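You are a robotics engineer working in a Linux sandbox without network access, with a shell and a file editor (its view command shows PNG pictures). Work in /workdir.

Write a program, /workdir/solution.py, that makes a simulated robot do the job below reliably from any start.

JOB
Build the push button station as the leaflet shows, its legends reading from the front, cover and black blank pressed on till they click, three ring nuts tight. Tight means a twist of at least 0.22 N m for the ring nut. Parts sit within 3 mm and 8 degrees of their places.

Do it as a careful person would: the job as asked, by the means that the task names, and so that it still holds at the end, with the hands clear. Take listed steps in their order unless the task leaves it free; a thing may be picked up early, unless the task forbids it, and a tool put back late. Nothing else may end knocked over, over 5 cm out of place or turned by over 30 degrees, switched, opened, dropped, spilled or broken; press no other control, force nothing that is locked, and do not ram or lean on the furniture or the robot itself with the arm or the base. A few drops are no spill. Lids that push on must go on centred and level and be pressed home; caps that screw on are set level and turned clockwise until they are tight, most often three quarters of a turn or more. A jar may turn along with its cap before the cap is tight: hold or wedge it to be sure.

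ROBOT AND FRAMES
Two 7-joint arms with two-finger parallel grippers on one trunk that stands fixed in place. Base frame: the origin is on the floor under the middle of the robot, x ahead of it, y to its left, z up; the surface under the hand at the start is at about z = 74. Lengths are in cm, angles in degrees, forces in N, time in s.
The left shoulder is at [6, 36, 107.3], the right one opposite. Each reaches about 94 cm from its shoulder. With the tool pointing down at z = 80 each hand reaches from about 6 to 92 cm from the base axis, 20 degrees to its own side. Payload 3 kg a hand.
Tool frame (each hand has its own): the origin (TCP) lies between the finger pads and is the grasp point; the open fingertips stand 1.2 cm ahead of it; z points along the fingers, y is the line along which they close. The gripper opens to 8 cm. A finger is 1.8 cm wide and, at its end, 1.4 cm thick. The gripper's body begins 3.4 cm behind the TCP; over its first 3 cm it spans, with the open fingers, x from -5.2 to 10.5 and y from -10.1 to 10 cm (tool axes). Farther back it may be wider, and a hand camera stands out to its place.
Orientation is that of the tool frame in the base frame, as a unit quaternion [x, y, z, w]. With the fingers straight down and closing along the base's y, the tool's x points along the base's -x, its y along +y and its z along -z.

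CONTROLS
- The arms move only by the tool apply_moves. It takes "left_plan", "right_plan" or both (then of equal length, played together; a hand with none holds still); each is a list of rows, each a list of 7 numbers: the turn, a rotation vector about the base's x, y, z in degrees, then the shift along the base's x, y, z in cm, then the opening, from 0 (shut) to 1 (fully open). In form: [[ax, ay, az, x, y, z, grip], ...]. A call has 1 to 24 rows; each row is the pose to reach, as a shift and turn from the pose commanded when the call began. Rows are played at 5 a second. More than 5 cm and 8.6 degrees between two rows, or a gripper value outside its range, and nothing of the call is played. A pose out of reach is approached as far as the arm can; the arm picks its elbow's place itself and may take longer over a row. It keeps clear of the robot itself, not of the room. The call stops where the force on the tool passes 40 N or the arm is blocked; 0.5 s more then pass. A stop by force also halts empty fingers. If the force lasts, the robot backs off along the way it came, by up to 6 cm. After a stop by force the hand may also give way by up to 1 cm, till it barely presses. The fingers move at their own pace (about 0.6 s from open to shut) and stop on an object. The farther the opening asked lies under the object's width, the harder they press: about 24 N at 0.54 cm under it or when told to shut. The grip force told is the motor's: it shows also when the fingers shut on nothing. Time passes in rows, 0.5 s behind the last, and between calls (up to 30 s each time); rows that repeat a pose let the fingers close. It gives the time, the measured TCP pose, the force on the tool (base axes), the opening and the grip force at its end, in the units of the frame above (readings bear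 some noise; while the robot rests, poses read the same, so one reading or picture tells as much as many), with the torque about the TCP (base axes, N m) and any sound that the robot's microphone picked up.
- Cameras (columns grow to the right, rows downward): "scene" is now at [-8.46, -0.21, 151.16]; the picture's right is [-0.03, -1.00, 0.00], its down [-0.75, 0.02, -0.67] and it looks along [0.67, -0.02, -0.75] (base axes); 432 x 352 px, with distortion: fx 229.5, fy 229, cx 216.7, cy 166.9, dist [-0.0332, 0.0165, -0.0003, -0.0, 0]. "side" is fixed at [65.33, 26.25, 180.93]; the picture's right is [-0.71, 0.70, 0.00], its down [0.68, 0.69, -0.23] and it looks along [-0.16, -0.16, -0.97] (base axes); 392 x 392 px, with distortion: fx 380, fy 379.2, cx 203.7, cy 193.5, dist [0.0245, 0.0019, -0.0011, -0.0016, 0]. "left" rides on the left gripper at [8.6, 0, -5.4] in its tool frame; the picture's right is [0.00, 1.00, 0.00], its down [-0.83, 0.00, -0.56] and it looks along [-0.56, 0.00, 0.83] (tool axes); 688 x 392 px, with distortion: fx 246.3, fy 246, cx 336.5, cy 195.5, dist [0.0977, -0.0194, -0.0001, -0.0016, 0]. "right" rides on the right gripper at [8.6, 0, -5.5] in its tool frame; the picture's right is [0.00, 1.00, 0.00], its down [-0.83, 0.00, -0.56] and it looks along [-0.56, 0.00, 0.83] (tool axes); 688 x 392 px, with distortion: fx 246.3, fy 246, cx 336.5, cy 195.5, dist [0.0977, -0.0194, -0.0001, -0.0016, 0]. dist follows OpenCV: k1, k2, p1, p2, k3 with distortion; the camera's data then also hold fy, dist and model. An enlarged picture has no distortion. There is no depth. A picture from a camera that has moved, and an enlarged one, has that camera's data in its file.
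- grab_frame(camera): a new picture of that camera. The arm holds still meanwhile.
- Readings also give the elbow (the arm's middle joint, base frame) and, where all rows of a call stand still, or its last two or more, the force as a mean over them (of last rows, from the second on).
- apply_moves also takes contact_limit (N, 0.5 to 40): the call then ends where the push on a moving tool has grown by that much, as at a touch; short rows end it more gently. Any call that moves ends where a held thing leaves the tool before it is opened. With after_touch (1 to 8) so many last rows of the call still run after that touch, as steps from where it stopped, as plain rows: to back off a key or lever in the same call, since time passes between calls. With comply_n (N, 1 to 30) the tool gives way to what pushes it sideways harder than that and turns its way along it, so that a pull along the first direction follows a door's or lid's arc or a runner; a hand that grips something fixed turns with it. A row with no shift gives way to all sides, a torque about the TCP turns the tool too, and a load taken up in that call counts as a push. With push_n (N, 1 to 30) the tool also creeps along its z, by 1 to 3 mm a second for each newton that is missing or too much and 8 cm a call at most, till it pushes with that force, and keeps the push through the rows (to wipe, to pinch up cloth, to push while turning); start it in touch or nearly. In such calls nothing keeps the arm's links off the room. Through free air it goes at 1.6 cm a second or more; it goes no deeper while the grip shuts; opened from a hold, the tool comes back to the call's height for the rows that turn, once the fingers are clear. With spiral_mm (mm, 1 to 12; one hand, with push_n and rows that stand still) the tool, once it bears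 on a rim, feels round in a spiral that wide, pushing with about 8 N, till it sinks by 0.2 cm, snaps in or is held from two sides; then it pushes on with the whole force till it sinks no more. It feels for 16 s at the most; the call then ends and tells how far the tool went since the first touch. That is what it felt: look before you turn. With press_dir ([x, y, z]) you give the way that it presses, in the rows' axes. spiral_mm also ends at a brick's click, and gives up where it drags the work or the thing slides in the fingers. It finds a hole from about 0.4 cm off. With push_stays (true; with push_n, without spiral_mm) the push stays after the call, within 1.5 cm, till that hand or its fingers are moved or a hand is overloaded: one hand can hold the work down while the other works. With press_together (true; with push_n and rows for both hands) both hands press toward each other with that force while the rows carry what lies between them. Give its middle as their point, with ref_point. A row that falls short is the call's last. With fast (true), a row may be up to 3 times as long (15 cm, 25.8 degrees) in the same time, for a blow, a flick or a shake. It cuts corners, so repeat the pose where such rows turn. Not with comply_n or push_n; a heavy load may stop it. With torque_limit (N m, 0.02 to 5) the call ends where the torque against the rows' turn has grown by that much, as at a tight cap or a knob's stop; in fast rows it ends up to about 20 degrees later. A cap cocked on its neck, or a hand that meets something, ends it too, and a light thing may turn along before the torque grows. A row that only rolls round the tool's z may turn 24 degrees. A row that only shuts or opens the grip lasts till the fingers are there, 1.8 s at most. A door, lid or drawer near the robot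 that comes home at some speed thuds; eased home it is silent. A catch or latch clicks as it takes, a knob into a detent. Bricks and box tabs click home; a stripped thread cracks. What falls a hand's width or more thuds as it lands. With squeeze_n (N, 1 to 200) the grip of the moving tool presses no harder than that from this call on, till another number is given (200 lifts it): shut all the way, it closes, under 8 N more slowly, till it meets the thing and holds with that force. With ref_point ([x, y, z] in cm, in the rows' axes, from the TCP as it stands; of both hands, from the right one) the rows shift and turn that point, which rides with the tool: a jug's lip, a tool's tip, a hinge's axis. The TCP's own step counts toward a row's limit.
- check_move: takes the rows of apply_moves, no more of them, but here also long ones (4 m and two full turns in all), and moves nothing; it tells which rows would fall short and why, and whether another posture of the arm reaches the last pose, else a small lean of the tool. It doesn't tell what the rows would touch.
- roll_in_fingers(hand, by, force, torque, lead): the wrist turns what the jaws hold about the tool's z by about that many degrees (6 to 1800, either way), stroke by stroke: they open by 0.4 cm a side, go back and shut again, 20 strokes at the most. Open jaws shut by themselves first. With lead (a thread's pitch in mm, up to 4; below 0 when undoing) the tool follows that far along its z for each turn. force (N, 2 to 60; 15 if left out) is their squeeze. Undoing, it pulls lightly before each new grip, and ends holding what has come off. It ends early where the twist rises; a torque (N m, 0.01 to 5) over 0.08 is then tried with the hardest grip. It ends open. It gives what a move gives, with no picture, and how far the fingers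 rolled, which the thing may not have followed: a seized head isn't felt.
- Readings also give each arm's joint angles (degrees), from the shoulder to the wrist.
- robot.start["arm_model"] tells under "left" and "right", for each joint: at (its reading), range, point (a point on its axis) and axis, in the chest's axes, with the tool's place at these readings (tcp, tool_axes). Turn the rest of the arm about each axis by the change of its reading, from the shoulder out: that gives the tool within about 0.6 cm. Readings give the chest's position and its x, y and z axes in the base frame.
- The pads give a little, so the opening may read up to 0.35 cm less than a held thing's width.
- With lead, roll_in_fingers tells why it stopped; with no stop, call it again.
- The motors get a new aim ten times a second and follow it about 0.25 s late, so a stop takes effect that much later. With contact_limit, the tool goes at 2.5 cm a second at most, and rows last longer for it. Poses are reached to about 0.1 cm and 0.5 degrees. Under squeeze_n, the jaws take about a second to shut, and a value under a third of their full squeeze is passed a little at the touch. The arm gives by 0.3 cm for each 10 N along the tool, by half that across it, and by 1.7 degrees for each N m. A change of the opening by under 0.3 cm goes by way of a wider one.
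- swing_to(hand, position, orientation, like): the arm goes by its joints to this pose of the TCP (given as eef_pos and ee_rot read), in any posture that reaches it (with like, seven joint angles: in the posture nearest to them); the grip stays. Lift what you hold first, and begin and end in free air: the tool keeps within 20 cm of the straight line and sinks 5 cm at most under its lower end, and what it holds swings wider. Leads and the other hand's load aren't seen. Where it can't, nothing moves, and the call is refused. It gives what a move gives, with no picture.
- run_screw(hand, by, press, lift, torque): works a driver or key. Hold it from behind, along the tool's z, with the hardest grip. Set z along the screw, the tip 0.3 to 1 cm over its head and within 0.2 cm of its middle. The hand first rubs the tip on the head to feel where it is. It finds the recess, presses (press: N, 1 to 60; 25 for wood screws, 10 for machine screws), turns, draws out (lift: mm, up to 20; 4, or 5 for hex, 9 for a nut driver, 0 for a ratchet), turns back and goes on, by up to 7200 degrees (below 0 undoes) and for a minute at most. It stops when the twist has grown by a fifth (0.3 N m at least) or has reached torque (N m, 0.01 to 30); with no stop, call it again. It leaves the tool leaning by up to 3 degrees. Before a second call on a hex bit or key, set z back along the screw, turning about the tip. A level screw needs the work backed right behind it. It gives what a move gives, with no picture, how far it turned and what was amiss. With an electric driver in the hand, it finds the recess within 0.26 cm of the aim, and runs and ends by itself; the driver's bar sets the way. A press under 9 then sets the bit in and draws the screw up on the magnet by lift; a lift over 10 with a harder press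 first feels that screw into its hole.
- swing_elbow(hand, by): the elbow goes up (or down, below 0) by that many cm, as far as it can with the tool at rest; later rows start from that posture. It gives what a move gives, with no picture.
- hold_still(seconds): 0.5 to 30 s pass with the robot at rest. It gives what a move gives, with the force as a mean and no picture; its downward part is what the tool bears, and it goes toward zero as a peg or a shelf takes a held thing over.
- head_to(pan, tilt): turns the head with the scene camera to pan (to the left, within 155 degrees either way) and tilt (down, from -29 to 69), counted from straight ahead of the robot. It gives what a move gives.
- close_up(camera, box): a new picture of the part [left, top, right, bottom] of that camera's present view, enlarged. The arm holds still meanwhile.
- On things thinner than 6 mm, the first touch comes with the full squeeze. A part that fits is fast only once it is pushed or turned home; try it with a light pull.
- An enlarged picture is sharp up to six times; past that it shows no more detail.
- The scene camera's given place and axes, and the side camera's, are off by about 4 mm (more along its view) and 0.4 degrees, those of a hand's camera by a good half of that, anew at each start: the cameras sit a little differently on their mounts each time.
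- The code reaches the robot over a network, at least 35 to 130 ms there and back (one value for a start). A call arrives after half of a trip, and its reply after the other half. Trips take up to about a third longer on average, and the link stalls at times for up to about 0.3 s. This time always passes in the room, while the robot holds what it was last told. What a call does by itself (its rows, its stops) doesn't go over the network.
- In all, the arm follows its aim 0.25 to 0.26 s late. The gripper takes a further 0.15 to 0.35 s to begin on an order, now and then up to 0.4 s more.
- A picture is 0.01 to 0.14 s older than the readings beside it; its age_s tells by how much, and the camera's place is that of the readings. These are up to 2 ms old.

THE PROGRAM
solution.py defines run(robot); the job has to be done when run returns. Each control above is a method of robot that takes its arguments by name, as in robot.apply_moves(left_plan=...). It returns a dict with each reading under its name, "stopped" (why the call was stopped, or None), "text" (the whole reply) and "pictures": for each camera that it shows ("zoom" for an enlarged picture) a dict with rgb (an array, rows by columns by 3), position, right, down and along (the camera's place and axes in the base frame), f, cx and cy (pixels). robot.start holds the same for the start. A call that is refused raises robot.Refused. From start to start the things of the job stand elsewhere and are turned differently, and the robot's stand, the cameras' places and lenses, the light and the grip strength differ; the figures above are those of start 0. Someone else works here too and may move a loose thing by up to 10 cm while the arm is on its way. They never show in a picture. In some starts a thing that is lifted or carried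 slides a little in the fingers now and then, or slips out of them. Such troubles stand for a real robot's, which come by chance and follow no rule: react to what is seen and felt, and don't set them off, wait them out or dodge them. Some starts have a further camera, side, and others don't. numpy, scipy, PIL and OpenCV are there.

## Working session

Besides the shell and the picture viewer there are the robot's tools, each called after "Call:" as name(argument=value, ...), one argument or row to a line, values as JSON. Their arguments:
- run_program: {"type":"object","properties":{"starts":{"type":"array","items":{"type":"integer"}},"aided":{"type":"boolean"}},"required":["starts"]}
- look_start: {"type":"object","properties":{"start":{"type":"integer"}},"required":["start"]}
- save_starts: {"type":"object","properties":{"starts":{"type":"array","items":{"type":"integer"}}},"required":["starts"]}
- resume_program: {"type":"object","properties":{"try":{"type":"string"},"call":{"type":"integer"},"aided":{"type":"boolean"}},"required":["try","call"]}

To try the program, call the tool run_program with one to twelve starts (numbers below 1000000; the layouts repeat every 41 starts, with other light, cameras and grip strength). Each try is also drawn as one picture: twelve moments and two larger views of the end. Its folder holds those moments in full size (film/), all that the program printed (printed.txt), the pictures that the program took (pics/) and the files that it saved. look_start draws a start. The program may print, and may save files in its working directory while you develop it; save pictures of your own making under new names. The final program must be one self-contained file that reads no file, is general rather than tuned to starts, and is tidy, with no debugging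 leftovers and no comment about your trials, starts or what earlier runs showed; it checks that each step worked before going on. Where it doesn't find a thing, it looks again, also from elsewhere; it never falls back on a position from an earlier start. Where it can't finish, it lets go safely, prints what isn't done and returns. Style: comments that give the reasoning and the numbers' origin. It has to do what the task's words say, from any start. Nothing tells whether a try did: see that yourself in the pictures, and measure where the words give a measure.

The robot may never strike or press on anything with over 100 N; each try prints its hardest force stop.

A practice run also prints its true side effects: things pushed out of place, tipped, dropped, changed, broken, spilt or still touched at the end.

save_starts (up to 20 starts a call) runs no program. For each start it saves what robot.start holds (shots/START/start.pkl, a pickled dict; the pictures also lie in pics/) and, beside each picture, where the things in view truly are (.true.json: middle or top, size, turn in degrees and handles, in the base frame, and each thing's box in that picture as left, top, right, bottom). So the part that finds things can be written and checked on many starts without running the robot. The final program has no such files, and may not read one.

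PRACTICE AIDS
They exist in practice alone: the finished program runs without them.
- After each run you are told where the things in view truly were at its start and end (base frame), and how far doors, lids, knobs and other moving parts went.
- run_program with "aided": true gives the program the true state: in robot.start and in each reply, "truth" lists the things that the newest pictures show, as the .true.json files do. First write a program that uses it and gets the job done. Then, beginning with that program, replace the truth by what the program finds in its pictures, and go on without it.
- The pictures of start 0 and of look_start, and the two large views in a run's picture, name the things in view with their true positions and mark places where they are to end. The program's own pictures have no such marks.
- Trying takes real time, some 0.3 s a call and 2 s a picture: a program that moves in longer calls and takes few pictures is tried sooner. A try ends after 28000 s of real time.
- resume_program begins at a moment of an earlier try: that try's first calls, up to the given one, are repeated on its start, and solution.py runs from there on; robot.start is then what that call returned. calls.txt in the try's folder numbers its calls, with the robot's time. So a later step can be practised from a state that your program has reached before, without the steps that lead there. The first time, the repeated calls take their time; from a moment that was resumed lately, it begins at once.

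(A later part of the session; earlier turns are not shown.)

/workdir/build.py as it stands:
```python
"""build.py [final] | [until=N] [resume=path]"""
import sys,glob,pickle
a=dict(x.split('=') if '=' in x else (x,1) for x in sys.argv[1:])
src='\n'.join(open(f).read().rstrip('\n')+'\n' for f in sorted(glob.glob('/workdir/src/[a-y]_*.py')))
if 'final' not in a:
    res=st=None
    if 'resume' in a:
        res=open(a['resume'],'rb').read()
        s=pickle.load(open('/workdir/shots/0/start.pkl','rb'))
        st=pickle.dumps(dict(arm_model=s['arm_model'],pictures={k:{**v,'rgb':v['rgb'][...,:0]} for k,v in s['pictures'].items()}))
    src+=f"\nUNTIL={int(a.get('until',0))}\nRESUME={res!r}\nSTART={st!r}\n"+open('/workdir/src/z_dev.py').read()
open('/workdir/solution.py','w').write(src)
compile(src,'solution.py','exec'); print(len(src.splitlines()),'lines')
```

```bash
cd /workdir; cat src/d_vision.py src/e_find.py; cat show.py; python3 build.py
```

```text
# ---------------------------------------------------------------- pictures

PLAN = np.stack(np.meshgrid(np.arange(16, 100, 0.5), np.arange(-72, 56, 0.5), indexing='ij'), -1)     # the bench from above


def on_plan(image, points):
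    """The values of a map laid out like PLAN at these points."""
    cells = np.clip((points[..., :2] - PLAN[0, 0]) * 2 + 0.5, 0, np.array(image.shape) - 1).astype(int)
    return image[cells[..., 0], cells[..., 1]]


class View:
    """An enlarged (hence undistorted) picture and the pose of the camera that took it."""

    def __init__(self, picture, correction=np.eye(4)):
        self.rgb, self.f = np.asarray(picture['rgb']), picture['f']
        self.centre = np.array([picture['cx'], picture['cy']])
        self.given = camera_pose(picture)
        self.camera = self.given @ correction
        # The root evens out the contrast of edges in shadow and in light.
        self.tone = cv2.GaussianBlur(np.sqrt(self.rgb.astype(np.float32)), (0, 0), 0.8)
        self.blockers = []          # (shape, pose) of what may stand in the way

    def pixels(self, local):
        return self.centre + self.f * local[..., :2] / np.maximum(local[..., 2:], 1e-3)

    def project(self, points):
        return self.pixels(apply(inv(self.camera), points))

    def inside(self, uv, margin=0):
        return ((uv >= margin) & (uv <= np.array(self.rgb.shape[1::-1]) - 1 - margin)).all(-1)

    def on_level(self, uv, z):
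        """Where the rays through these pixels meet the height z."""
        uv = np.asarray(uv, float)
        rays = np.concatenate([(uv - self.centre) / self.f, np.ones(uv.shape[:-1] + (1,))], -1) @ self.camera[:3, :3].T
        return self.camera[:3, 3] + rays * (z - self.camera[2, 3]) / np.minimum(rays[..., 2:], -1e-3)

    def plan(self, image, z):
        """A map of this picture as seen from above, were all that it shows at the height z."""
        uv = self.project(np.dstack([PLAN, np.full(PLAN.shape[:2], z)]))
        return sample(image, uv) * self.inside(uv)

    def covered(self, things):
        """The pixels that these (shape, pose) take up."""
        mask = np.zeros(self.rgb.shape[:2], np.uint8)
        for shape, T in things:
            for prism in shape.prisms:
                corners = apply(inv(self.camera) @ T, [(*xy, z) for xy in prism.outline for z in (prism.z0, prism.z1)])
                if corners[:, 2].min() > 1:
                    cv2.fillConvexPoly(mask, cv2.convexHull(np.round(self.pixels(corners)).astype(np.int32)), 1)
        return cv2.dilate(mask, np.ones((3, 3))) > 0

    def hidden(self, points):
        rays = unit(self.camera[:3, 3] - points)
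        hidden = np.zeros(len(points), bool)
        for shape, T in self.blockers:
            hidden |= shape.hides(apply(inv(T), points), rays @ T[:3, :3])
        return hidden

    @cached_property
    def paints(self):
        return paint_maps(self)

    @cached_property
    def bench(self):
        """1 within the outline of the table top."""
        grid = np.moveaxis(np.indices(self.rgb.shape[:2])[::-1], 0, -1)
        ground = (self.paints['ground'] > 0.5) & in_bounds(self.on_level(grid, TABLE))
        ground = cv2.morphologyEx(ground.astype(np.uint8), cv2.MORPH_OPEN, np.ones((7, 7)))
        labels, _ = ndimage.label(ground)
        sizes = np.bincount(labels.ravel(), ground.ravel())
        mask = np.zeros(ground.shape, np.float32)
        if ground.any():
            cv2.fillConvexPoly(mask, cv2.convexHull(grid[(sizes > 0.05 * sizes.max())[labels]].astype(np.int32)), 1)
        return mask


def in_bounds(points):
    """Whether points lie on the part of the bench that the arms can work on."""
    return ((points[..., :2] > (20, -68)) & (points[..., :2] < (92, 52))).all(-1)


def camera_pose(picture):
    T = pose(picture['position'])
    T[:3, :3] = Rotation.from_matrix(np.c_[picture['right'], picture['down'], picture['along']]).as_matrix()
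    return T


def sample(image, uv):
    uv = uv.astype(np.float32)
    return cv2.remap(image, uv[..., 0], uv[..., 1], cv2.INTER_LINEAR, borderMode=cv2.BORDER_REPLICATE)


def paint_maps(view):
    """For each paint, how much each pixel looks like it (0 to 1).

    Hue is log(R/G), log(B/G). Hue and brightness are counted from those of the
    kit board, found anew in each picture, so cast and exposure drop out.
    """
    logs = np.log(cv2.GaussianBlur(view.rgb.astype(np.float32), (0, 0), 0.7) + 6)
    hue, light = logs[..., ::2] - logs[..., 1:2], logs.mean(-1)
    grid = np.moveaxis(np.indices(light.shape)[::-1, ::4, ::4], 0, -1)
    usable = in_bounds(view.on_level(grid, TABLE)) & ((view.rgb.max(-1) < 248) & (light > 4))[::4, ::4]
    hues, lights = hue[::4, ::4][usable], light[::4, ::4][usable]
    # Board and table vote for the board's hue; casts stay within about 0.06 of the usual one.
    votes = np.r_[hues, hues - (0.30, -0.14)] - (-0.18, -0.135)
    bins = np.arange(-0.2, 0.21, 0.01)
    middles = np.stack(np.meshgrid(bins[1:] - 0.005, bins[1:] - 0.005, indexing='ij'), -1)
    tally = ndimage.gaussian_filter(np.histogram2d(*votes.T, (bins, bins))[0], 2) + 1e-6
    best = middles.reshape(-1, 2)[(tally * np.exp(-(middles ** 2).sum(-1) / 2 / 0.06 ** 2)).argmax()]
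    voters = np.r_[lights, lights - 0.12][norm(votes - best, axis=1) < 0.05]
    r, b = np.moveaxis(hue - best - (-0.18, -0.135), -1, 0)
    light = light - (np.median(voters) if len(voters) else 5.0)
    # A nut mirrors the board, and shows only as darker or lighter than the 7 cm around it.
    window = min(int(view.f * 3.5 / (1.3 * (view.camera[2, 3] - TABLE))), 120) * 2 + 1
    around = cv2.medianBlur(np.clip(light * 60 + 150, 0, 255).astype(np.uint8), window) / 60 - 2.5

    def above(x, limit, soft):
        return np.clip((x - limit) / soft + 0.5, 0, 1).astype(np.float32)

    def near(hue_r, hue_b, reach):
        return above(-np.hypot(r - hue_r, b - hue_b), -reach, 0.06)

    grey, black = near(0.17, 0.09, 0.125), above(-light, 0.75, 0.3)
    maps = {'board': near(0, 0, 0.075) * (1 - black), 'wood': near(0.32, -0.16, 0.12) * (1 - black),
            'red': above(r, 0.55, 0.2) * above(b, -0.2, 0.15), 'green': above(-r - b, 0.27, 0.15),
            'gold': above(-b, 0.36, 0.15) * above(r, 0.1, 0.1),
            'blue': above(b - r, 0.09, 0.08) * above(b, 0.04, 0.06) * above(-light, 0.0, 0.3),
            'white': grey * above(light, -0.3, 0.4), 'black': black * near(0.3, -0.05, 0.38),
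            'metal': near(0.13, 0.06, 0.105) * above(light, -1.2, 0.4)}
    shaded = above(abs(around - light), 0.15, 0.15)
    maps['ground'] = np.maximum(maps['board'], maps['wood'])
    maps['mirror'] = np.maximum(shaded * near(0.1, 0, 0.22) * above(light, -1.3, 0.3), maps['metal'])
    maps['print'] = 1 - maps['ground']
    maps['bare'] = maps['ground'] * (1 - shaded)
    return maps


# ---------------------------------------------------------------- measuring by edges

def visible_edges(shape, T, view):
    """The edge points of the shape at T that the view can show, and their directions."""
    eye = apply(inv(T), view.camera[:3, 3])
    rays = unit(eye - shape.edges[:, :3])
    # A smooth side shows an edge only where it turns away from the eye.
    rows = shape.edges[(rays * shape.edges[:, 6:9]).sum(1) * (rays * shape.edges[:, 9:]).sum(1) <= 0]
    rows = rows[view.inside(view.project(apply(T, rows[:, :3])), 4)]
    rows = rows[~shape.hides(rows[:, :3], unit(eye - rows[:, :3]))]
    return rows[~view.hidden(apply(T, rows[:, :3])), :6]


def edge_peaks(view, uv, across, reach):
    """Edges met on a line across each point: their offsets (px) and strengths (0 to 1)."""
    steps = np.arange(-reach - 2, reach + 3)
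    line = uv[:, None] + steps[:, None] * across[:, None]
    along = across[:, None, ::-1] * (1, -1)
    profile = sum(sample(view.tone, line + k * along) for k in (-2, 0, 2)) / 3
    slope = norm(profile[:, 2:] - profile[:, :-2], axis=-1) * view.inside(line[:, 1:-1], 2)
    left, mid, right = slope[:, :-2], slope[:, 1:-1], slope[:, 2:]
    offsets = steps[2:-2] + np.clip((right - left) / np.maximum(2 * (2 * mid - left - right), 1e-6), -0.5, 0.5)
    return offsets, ((mid > left) & (mid >= right)) * mid ** 2 / (mid ** 2 + 0.6 ** 2)


def align(shape, views, places, spread, rounds=((150, 1.0), (30, 0.3), (1, 0.1))):
    """Lays the shape's edges on those in the views; gives the best x and the share of edges met.

    places(x, view) gives the poses of the shape and of the camera; x is 0 with
    standard deviations `spread` beforehand. An edge easily settles on its
    neighbour, so each round descends from many starts and keeps the best.
    """
    rng = np.random.default_rng(0)
    spread = np.asarray(spread, float)
    free = np.eye(len(spread)) * spread
    best, quality = np.zeros(len(spread)), 0.0      # in units of the spread

    def seen(u, view, points):
        T, camera = places(u * spread, view)
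        return view.pixels(apply(inv(camera) @ T, points))

    for starts, scatter in rounds:
        lines = []
        for view in views:
            rows = visible_edges(shape, places(best * spread, view)[0], view)
            rows = rows[rng.permutation(len(rows))[:500]]
            uv = seen(best, view, rows[:, :3])
            across = unit(seen(best, view, rows[:, :3] + 0.01 * rows[:, 3:]) - uv)[:, ::-1] * (1, -1)
            rates = np.stack([((seen(best + 0.01 * e, view, rows[:, :3]) - uv) * across).sum(1) * 100
                              for e in np.eye(len(free))], 1)
            if len(rows):
                lines.append((view, uv, across, rates))
        if sum(len(line[1]) for line in lines) < 25:
            return best * spread, 0.0
        J = np.concatenate([line[3] for line in lines])
        reach = int(np.clip(2.5 * scatter * np.median(norm(J, axis=1)) + 4, 6, 70))
        offsets, strengths = map(np.concatenate, zip(*[edge_peaks(*line[:3], reach) for line in lines]))
        row = np.arange(len(J))
        squares = (J[:, :, None] * J[:, None]).reshape(len(J), -1)
        trust = 150 * len(lines) / len(J)           # neighbouring points don't err independently
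        step = rng.normal(size=(starts, len(free))) * scatter
        step[0] = 0
        for width in np.geomspace(max(reach / 7, 1.5), 1.0, 4):
            # For each offset, the edge that pulls hardest on a point there.
            pull, target = np.zeros_like(strengths), np.zeros_like(offsets)
            for k in range(-int(2.5 * width), int(2.5 * width) + 1):
                this = np.roll(strengths, k, 1) * np.exp(-k * k / 2 / width ** 2)
                target, pull = np.where(this > pull, np.roll(offsets, k, 1), target), np.maximum(this, pull)
            for _ in range(4):
                moved = step @ J.T
                column = np.clip(np.round(moved).astype(int) + reach, 0, 2 * reach)
                aim = target[row, column]
                weight = strengths[row, np.clip(np.round(aim).astype(int) + reach, 0, 2 * reach)]
                weight = weight * (pull[row, column] > 0) * np.exp(-(aim - moved) ** 2 / 2 / width ** 2)
                merit = trust * weight.sum(1) - 0.5 * ((best + step) ** 2).sum(1)
                H = (weight @ squares).reshape(starts, len(free), -1) * trust / width ** 2 + np.eye(len(free))
                step = np.linalg.solve(H, ((weight * aim) @ J * trust / width ** 2 - best)[..., None])[..., 0]
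        winner = merit.argmax()
        best, quality = best + step[winner], weight[winner].mean()
    return best * spread, quality


def measure(shape, T, views, spread, axes=np.eye(4)):
    """The shape's pose near T, free by `spread` (3 shifts, 3 turns) in the given axes."""
    start = inv(axes) @ T @ pose(shape.middle)

    def moved(x):
        return axes @ nudged(start, x) @ pose(-shape.middle)

    x, quality = align(shape, views, lambda x, view: (moved(x), view.camera), spread)
    return moved(x), quality


def stitched(wide, tiles):
    """One sharp picture from enlargements taken from the same place; `wide` fills the gaps."""
    f = 680.0
    height, width = np.array(wide['rgb'].shape[:2]) * f / wide['f']
    out = dict(wide, f=f, cx=wide['cx'] * f / wide['f'], cy=wide['cy'] * f / wide['f'])
    rays = (np.moveaxis(np.indices((int(height), int(width)), np.float32)[::-1], 0, -1) - (out['cx'], out['cy'])) / f
    total, weights = 0, 0
    for picture in [wide] + tiles:
        uv = rays * picture['f'] + (picture['cx'], picture['cy'])
        margin = np.minimum(uv, np.array(picture['rgb'].shape[1::-1]) - 1 - uv).min(-1)
        weight = 0.01 if picture is wide else np.clip(margin, 0, 15)[..., None]
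        total, weights = total + weight * sample(picture['rgb'], uv), weights + weight
    return dict(out, rgb=(total / weights).astype(np.uint8))


# ---------------------------------------------------------------- finding by colour

DIRECTIONS = unit(np.random.default_rng(1).normal(size=(400, 3)))


class Finder:
    """Finds a shape by how well its paints, and the bench around it, match a picture.

    leans: the angles about its y at which it may rest; stand: the height of its rails.
    """

    def __init__(self, shape, leans=(0,), headings=180, stand=0.0, rim='ground'):
        self.shape, self.leans, self.stand = shape, np.array(leans, float), stand
        self.headings = headings
        skin, paint = shape.skin, shape.paint
        if rim:
            # A strip of bench round the part and in its holes tells it from larger things.
            rest = pose(turn=(0, leans[0], 0))
            corners = apply(rest, shape.corners)
            step = 0.3 + shape.radius / 20
            axes = [np.arange(low - 3 * step, high + 3 * step, step) for low, high in zip(corners.min(0), corners.max(0))]
            bench = apply(inv(rest), np.stack(np.meshgrid(*axes[:2], corners[:, 2].min()), -1).reshape(-1, 3))
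            away = shape.distance(bench + rest[2, :3] * shape.middle[2] * 1.5)
            bench = bench[(away > 0.5 * step) & (away < 2 * step)]
            skin = np.r_[skin, np.c_[bench, np.tile((*rest[2, :3], step ** 2), (len(bench), 1))]]
            paint = np.r_[paint, [rim] * len(bench)]
        # The area that each point shows from each direction, nothing where the part hides it.
        shown = np.maximum(DIRECTIONS @ skin[:, 3:6].T, 0) * skin[:, 6]
        way, point = np.nonzero(shown)
        shown[way, point] *= ~shape.hides(skin[point, :3], DIRECTIONS[way])
        used = shown.any(0)
        self.points, self.shown = skin[used, :3], shown[:, used]
        self.names, self.paint = np.unique(paint[used], return_inverse=True)
        say = np.sqrt(np.bincount(self.paint, self.shown.sum(0)))
        self.say = say / say.sum()                  # a small paint, like the gland's brass, still counts

    def poses(self, rows, level):
        """Rows of x, y (of the middle), heading and lean, as poses resting on the bench."""
        T = spin(rows[:, 2]) @ pose(turn=np.outer(rows[:, 3], (0, 1, 0)))
        low = (self.shape.corners @ T[:, 2, :3].T).min(0)
        middle = T[:, :3, :3] @ self.shape.middle
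        return at(T, np.c_[rows[:, :2] - middle[:, :2], level + self.stand - low])

    def weigh(self, T, view, maps):
        """For a stack of poses, each point's area and how well its paint matches."""
        local = inv(view.camera) @ T
        eye = inv(local)[:, :3, 3] - self.shape.middle
        uv = view.pixels(apply(local, self.points))
        u, v = np.moveaxis(np.clip(np.round(uv), 0, np.array(maps.shape[:0:-1]) - 1).astype(int), -1, 0)
        return self.shown[(eye @ DIRECTIONS.T).argmax(1)], np.where(view.inside(uv), maps[self.paint, v, u], 0.4)

    def maps(self, view, known=()):
        """The paint maps, where what is known already counts neither for nor against."""
        maps = np.stack([view.paints[name] for name in self.names])
        for shape, T in known:
            mask = view.covered([(shape, T)])
            for k, name in enumerate(self.names):
                if name in shape.paint or name in ('metal', 'mirror', 'black', 'white', 'print'):
                    maps[k][mask] = np.minimum(maps[k][mask], 0.3)
                elif name in ('ground', 'bare'):
                    maps[k][mask] = 0.5
        return maps

    def match(self, T, view, maps=None):
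        """How well the paints match at T: a geometric mean, so that none may be missing."""
        area, fit = (a[0] for a in self.weigh(T[None], view, self.maps(view) if maps is None else maps))
        shares = np.bincount(self.paint, area * fit) / (np.bincount(self.paint, area) + 0.3)
        return np.prod((shares + 0.005) ** self.say)

    def search(self, view, known=(), near=None, within=None, tries=5):
        """The likeliest poses in the view, best first, each with its match."""
        rng = np.random.default_rng(0)
        maps = self.maps(view, known)
        # Seeds are the places on the bench around which all the paints are present.
        height = self.poses(np.array([[0, 0, 0, self.leans[0]]]), BOARD)[0, 2] @ (*self.shape.middle, 1)
        blur = min(self.shape.radius * 0.8, 6)
        heat = np.prod([ndimage.gaussian_filter((view.plan(m * view.bench, height) > 0.5) * 1.0, blur)
                        for m in maps[self.say > 0.15]], axis=0)
        heat *= ndimage.gaussian_filter(view.plan(view.paints['ground'], height), self.shape.radius + 5) > 0.22
        heat *= view.plan(view.bench, TABLE) > 0.5
        heat *= in_bounds(PLAN) if near is None else norm(PLAN - near[:2], axis=-1) < within
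        peaks = np.argwhere((heat == ndimage.maximum_filter(heat, 7)) & (heat > 0.03 * heat.max()))
        board, wood = (ndimage.gaussian_filter(view.plan(view.paints[name], BOARD), 3) for name in ('board', 'wood'))

        def placed(rows):
            return self.poses(rows, np.where(on_plan(board > wood, rows), BOARD, TABLE))

        wander = np.array([0.3, 0.3, 0, 0]) * self.shape.radius + (0, 0, 20, np.ptp(self.leans) / 6)

        def best_of(rows, keep):
            rows[:, 3] = np.clip(rows[:, 3], self.leans.min(), self.leans.max())
            area, fit = self.weigh(placed(rows), view, maps)
            merit = (area * (2 * fit - 1)).sum(1)
            return rows[np.argsort(-merit)[:keep]], merit.max()

        def scattered(peak, n):
            return np.c_[PLAN[tuple(peak)] + rng.normal(size=(n, 2)) * wander[:2],
                         rng.uniform(-1, 1, n) * self.headings, rng.choice(self.leans, n)]

        peaks = sorted(peaks, key=lambda p: -heat[tuple(p)])[:40]
        if len(peaks) > tries:
            peaks = peaks[:2] + sorted(peaks[2:], key=lambda p: -best_of(scattered(p, 200), 1)[1])[:tries - 2]
        found = []
        for peak in peaks:
            best = best_of(scattered(peak, 900), 60)[0]
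            for k, keep in enumerate((30, 15, 8, 4, 2, 1), 1):
                others = best[rng.integers(len(best), size=300)] + rng.normal(size=(300, 4)) * wander * 0.62 ** k
                best = best_of(np.r_[best, others], keep)[0]
            T = placed(best)[0]
            found.append((self.match(T, view, maps), T))
        return sorted(found, key=lambda f: -f[0])


@lru_cache(None)
def finder(shape):
    settings = {'operator': dict(leans=(0, 0, 0, 20, 40, 60, 89, 89, 89), rim=None),
                'leaflet': dict(leans=(-63,), headings=40), 'nut': dict(rim='bare')}
    return Finder(shape, stand=RAILS.get(shape.kind, 0), **settings.get(shape.kind, {}))


def sight(shape, view, known=(), near=None, within=None, tries=5):
    """Finds by colour, then checks and refines by edges; gives (score, pose), best first."""
    kind, search = shape.kind, finder(shape)
    maps = search.maps(view, known)
    candidates = search.search(view, known, near, within, tries)
    # Colour alone hardly tells these parts from themselves turned about.
    turns = {'box': (0, 180), 'cover': (0, 180), 'plate': (0, 90, 180, 270), 'nut': (0, 22.5)}.get(kind, (0,))
    spread = {'operator': (0.3, 0.3, 0.3, 7, 7, 7), 'cover': (0.4, 0.4, 0.4, 2, 2, 1.5), 'box': (0.4, 0.4, 0.01, 0.01, 0.01, 1.5),
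              'leaflet': (1, 1, 0.01, 0.5, 0.5, 2)}.get(kind, (0.3, 0.3, 0.25, 0.5, 0.5, 8))
    found = []
    for k, (match, T) in enumerate(candidates):
        twin = any(norm(apply(T, shape.middle) - apply(other, shape.middle)) < 0.7 for _, other in candidates[:k])
        if match > max(0.3, 0.65 * candidates[0][0]) and not twin:
            options = [measure(shape, T @ spin(turn), [view], spread) for turn in turns]
            found.append(max(((search.match(T, view, maps) * quality, T) for T, quality in options), key=lambda f: f[0]))
    return sorted(found, key=lambda f: -f[0])

"""show.py run fit#... : overlays -> tmp/m.png"""
from dev import *
F=fits(sys.argv[1]); ims=[]; lab=[]
for i in sys.argv[2:]:
    x=F[int(i)]; sh=shape_of(x['shape'],x['built'])
    for v in views_of(x):
        ims.append(draw(v,[(sh,x['R'])] if x['R'] is not None else [])); lab.append(f"#{i} v{v.n} {x['shape']} q{x.get('q',0):.2f}")
cv2.imwrite('tmp/m.png',mont(ims,2 if len(ims)>1 else 1,688 if ims[0].shape[1]<1000 else None,lab))
1480 lines
```

Call:
run_program(
  starts=[1,3,4,2],
  aided=true,
)

```text
start 1: the program ran to its end; ended at 290 s after 189 calls; force stops 0; side effects: none; picture: runs/019_start1/film.png
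truly, at the start (base frame, cm): white button operator middle [51.5, 36.5, 77.4], turned -93.0 degrees; white legend plate middle [39.0, -28.0, 75.9], turned -90.0 degrees; green button operator middle [48.7, 20.3, 78.3], turned -69.0 degrees; green legend plate middle [39.0, -35.0, 75.9], turned -90.0 degrees; red button operator middle [38.0, 17.2, 78.3], turned -69.0 degrees; red legend plate middle [39.0, -21.0, 75.9], turned -90.0 degrees; station cover middle [59.8, -3.0, 76.5], turned -90.0 degrees; ring nut middle [50.4, -24.1, 75.4], turned 81.0 degrees; ring nut middle [56.8, -27.6, 75.4], turned 158.0 degrees; ring nut middle [50.0, -34.9, 75.4], turned -90.0 degrees; black hole blank middle [61.9, 18.1, 75.7], turned -52.0 degrees; station box middle [48.0, -2.0, 76.8], turned -90.0 degrees; green kit board middle [49.0, -3.0, 75.0], turned -90.0 degrees
truly, at the end (base frame, cm): white button operator middle [47.6, 6.8, 78.9], turned -90.0 degrees; white legend plate middle [39.0, -28.0, 75.9], turned -90.0 degrees; green button operator middle [47.5, 0.3, 78.9], turned -90.0 degrees; green legend plate middle [39.0, -35.0, 75.9], turned -90.0 degrees; red button operator middle [47.5, -6.2, 78.9], turned 180.0 degrees; red legend plate middle [39.0, -21.0, 75.9], turned -90.0 degrees; station cover middle [48.0, -3.0, 79.1], turned -90.0 degrees; ring nut middle [50.4, -24.1, 75.4], turned 81.0 degrees; ring nut middle [56.8, -27.6, 75.4], turned 158.0 degrees; ring nut middle [50.0, -34.9, 75.4], turned -90.0 degrees; black hole blank middle [61.9, 18.1, 75.7], turned -52.0 degrees; orange relay middle [56.9, -82.2, 77.7], turned -90.0 degrees; blue work shirt middle [61.7, -52.7, 78.4]
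Setback: a finger met something on the way to the red operator
Setback: found no way to take the white plate
Setback: found no way to take the white plate
Setback: found no way to take the white plate
Setback: found no way to take the white plate
Setback: found no way to take the white plate
Setback: found no way to take the white plate
Gave up: found no way to take the white plate
Not done: white plate, green plate, red plate, white nut, green nut, red nut, blank
t 289.6 wall 293

start 3: the program ran to its end; ended at 642 s after 387 calls; force stops 0; side effects: none; picture: runs/019_start3/film.png
truly, at the start (base frame, cm): white button operator middle [38.1, 13.8, 78.3], turned 2.0 degrees; white legend plate middle [44.0, -28.0, 75.9], turned -90.0 degrees; green button operator middle [74.8, 19.6, 77.4], turned 3.0 degrees; green legend plate middle [44.0, -35.0, 75.9], turned -90.0 degrees; red button operator middle [75.8, 29.8, 77.4], turned 145.0 degrees; red legend plate middle [44.0, -21.0, 75.9], turned -90.0 degrees; station cover middle [64.8, -3.0, 76.5], turned -90.0 degrees; ring nut middle [55.0, -22.5, 75.4], turned -90.0 degrees; ring nut middle [60.0, -28.7, 75.4], turned -90.0 degrees; ring nut middle [55.0, -34.9, 75.4], turned -90.0 degrees; black hole blank middle [65.0, 17.0, 75.7], turned -90.0 degrees; station box middle [53.0, -2.0, 76.8], turned -90.0 degrees; green kit board middle [54.0, -3.0, 75.0], turned -90.0 degrees
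truly, at the end (base frame, cm): white button operator middle [52.6, 6.8, 79.0], turned -92.0 degrees; white legend plate middle [53.2, 6.8, 79.9], turned -90.0 degrees; green button operator middle [52.6, 0.3, 79.0], turned -2.0 degrees; green legend plate middle [53.2, 0.3, 79.9], turned -89.0 degrees; red button operator middle [52.6, -6.2, 78.9], turned 90.0 degrees; red legend plate middle [53.2, -6.2, 79.9], turned -90.0 degrees; station cover middle [53.0, -2.9, 79.1], turned -90.0 degrees; ring nut middle [52.6, 6.8, 80.5], turned -150.0 degrees; ring nut middle [52.6, 0.3, 80.6], turned -102.0 degrees; ring nut middle [53.8, -21.6, 75.4], turned -69.0 degrees; black hole blank middle [65.0, 17.0, 75.7], turned -90.0 degrees
Setback: the green operator slipped out of the fingers
Setback: the cover slipped out of the fingers
Setback: the red nut slipped out of the fingers
Setback: found no way to take the red nut
Setback: found no way to take the red nut
Setback: found no way to take the red nut
Setback: found no way to take the red nut
Setback: found no way to take the red nut
Gave up: found no way to take the red nut
Not done: red nut, blank
t 642.0 wall 711

start 4: the program ran to its end; ended at 646 s after 414 calls; force stops 0; side effects: none; picture: runs/019_start4/film.png
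truly, at the start (base frame, cm): white button operator middle [41.9, 25.6, 78.3], turned 163.0 degrees; white legend plate middle [44.0, -23.0, 75.9], turned -90.0 degrees; green button operator middle [39.0, 33.7, 78.3], turned -31.0 degrees; green legend plate middle [44.0, -30.0, 75.9], turned -90.0 degrees; red button operator middle [56.4, 25.3, 78.3], turned 151.0 degrees; red legend plate middle [44.0, -16.0, 75.9], turned -90.0 degrees; station cover middle [64.8, 2.0, 76.5], turned -90.0 degrees; ring nut middle [53.8, -15.9, 75.4], turned 14.0 degrees; ring nut middle [60.0, -23.7, 75.4], turned -90.0 degrees; ring nut middle [55.0, -29.9, 75.4], turned -90.0 degrees; black hole blank middle [63.2, 20.1, 75.7], turned -4.0 degrees; station box middle [53.0, 3.0, 76.8], turned -90.0 degrees; green kit board middle [54.0, 2.0, 75.0], turned -90.0 degrees; leaflet middle [88.3, 2.7, 87.3], turned -75.0 degrees
truly, at the end (base frame, cm): white button operator middle [52.1, 10.9, 80.7], turned 56.0 degrees; white legend plate middle [51.3, 10.2, 81.2], turned 141.0 degrees; green button operator middle [52.5, 4.8, 79.2], turned -90.0 degrees; green legend plate middle [44.4, 10.7, 76.9], turned 133.0 degrees; red button operator middle [52.5, -1.1, 78.9], turned 90.0 degrees; red legend plate middle [37.8, 14.7, 75.0], turned 143.0 degrees; station cover middle [44.4, 16.6, 78.5], turned 141.0 degrees; ring nut middle [53.8, -15.8, 75.4], turned 14.0 degrees; ring nut middle [60.0, -23.6, 75.4], turned -90.0 degrees; ring nut middle [51.4, 10.5, 82.1], turned -179.0 degrees; black hole blank middle [63.2, 20.2, 75.7], turned -4.0 degrees
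Setback: the white nut does not get tight
Setback: the white nut is not to be seen
Setback: the white nut is not to be seen
Setback: the white nut is not to be seen
Setback: the white nut is not to be seen
Setback: the white nut is not to be seen
Gave up: the white nut is not to be seen
Not done: white nut, green nut, red nut, blank
t 645.8 wall 739

start 2: the program ran to its end; ended at 338 s after 201 calls; force stops 0; side effects: none; picture: runs/019_start2/film.png
truly, at the start (base frame, cm): white button operator middle [34.0, -9.3, 78.3], turned 158.0 degrees; white legend plate middle [39.0, -33.0, 75.9], turned -90.0 degrees; green button operator middle [37.5, 14.3, 78.3], turned 52.0 degrees; green legend plate middle [39.0, -40.0, 75.9], turned -90.0 degrees; red button operator middle [54.6, 25.1, 78.3], turned -167.0 degrees; red legend plate middle [39.0, -26.0, 75.9], turned -90.0 degrees; station cover middle [59.8, -8.0, 76.5], turned -90.0 degrees; ring nut middle [50.0, -27.5, 75.4], turned -90.0 degrees; ring nut middle [55.0, -33.7, 75.4], turned -90.0 degrees; ring nut middle [48.7, -41.1, 75.4], turned -166.0 degrees; black hole blank middle [58.7, 12.4, 75.7], turned -7.0 degrees; station box middle [48.0, -7.0, 76.8], turned -90.0 degrees; green kit board middle [49.0, -8.0, 75.0], turned -90.0 degrees; leaflet middle [85.4, -11.4, 87.3], turned -84.0 degrees; blue work shirt middle [61.7, -57.7, 78.4]
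truly, at the end (base frame, cm): white button operator middle [47.5, 1.7, 78.9], turned -90.0 degrees; white legend plate middle [39.0, -33.0, 75.9], turned -90.0 degrees; green button operator middle [47.6, -4.8, 78.9], turned 1.0 degrees; green legend plate middle [39.0, -40.0, 75.9], turned -90.0 degrees; red button operator middle [47.6, -11.3, 78.9], turned 180.0 degrees; red legend plate middle [39.0, -26.0, 75.9], turned -90.0 degrees; station cover middle [48.0, -8.0, 79.1], turned -90.0 degrees; ring nut middle [50.0, -27.5, 75.4], turned -90.0 degrees; ring nut middle [55.0, -33.7, 75.4], turned -90.0 degrees; ring nut middle [48.7, -41.1, 75.4], turned -166.0 degrees; black hole blank middle [58.7, 12.4, 75.7], turned -7.0 degrees; blue work shirt middle [61.7, -57.7, 78.4]
Setback: found no way to take the white plate
Setback: found no way to take the white plate
Setback: found no way to take the white plate
Setback: found no way to take the white plate
Setback: found no way to take the white plate
Setback: found no way to take the white plate
Gave up: found no way to take the white plate
Not done: white plate, green plate, red plate, white nut, green nut, red nut, blank
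t 337.6 wall 348
```

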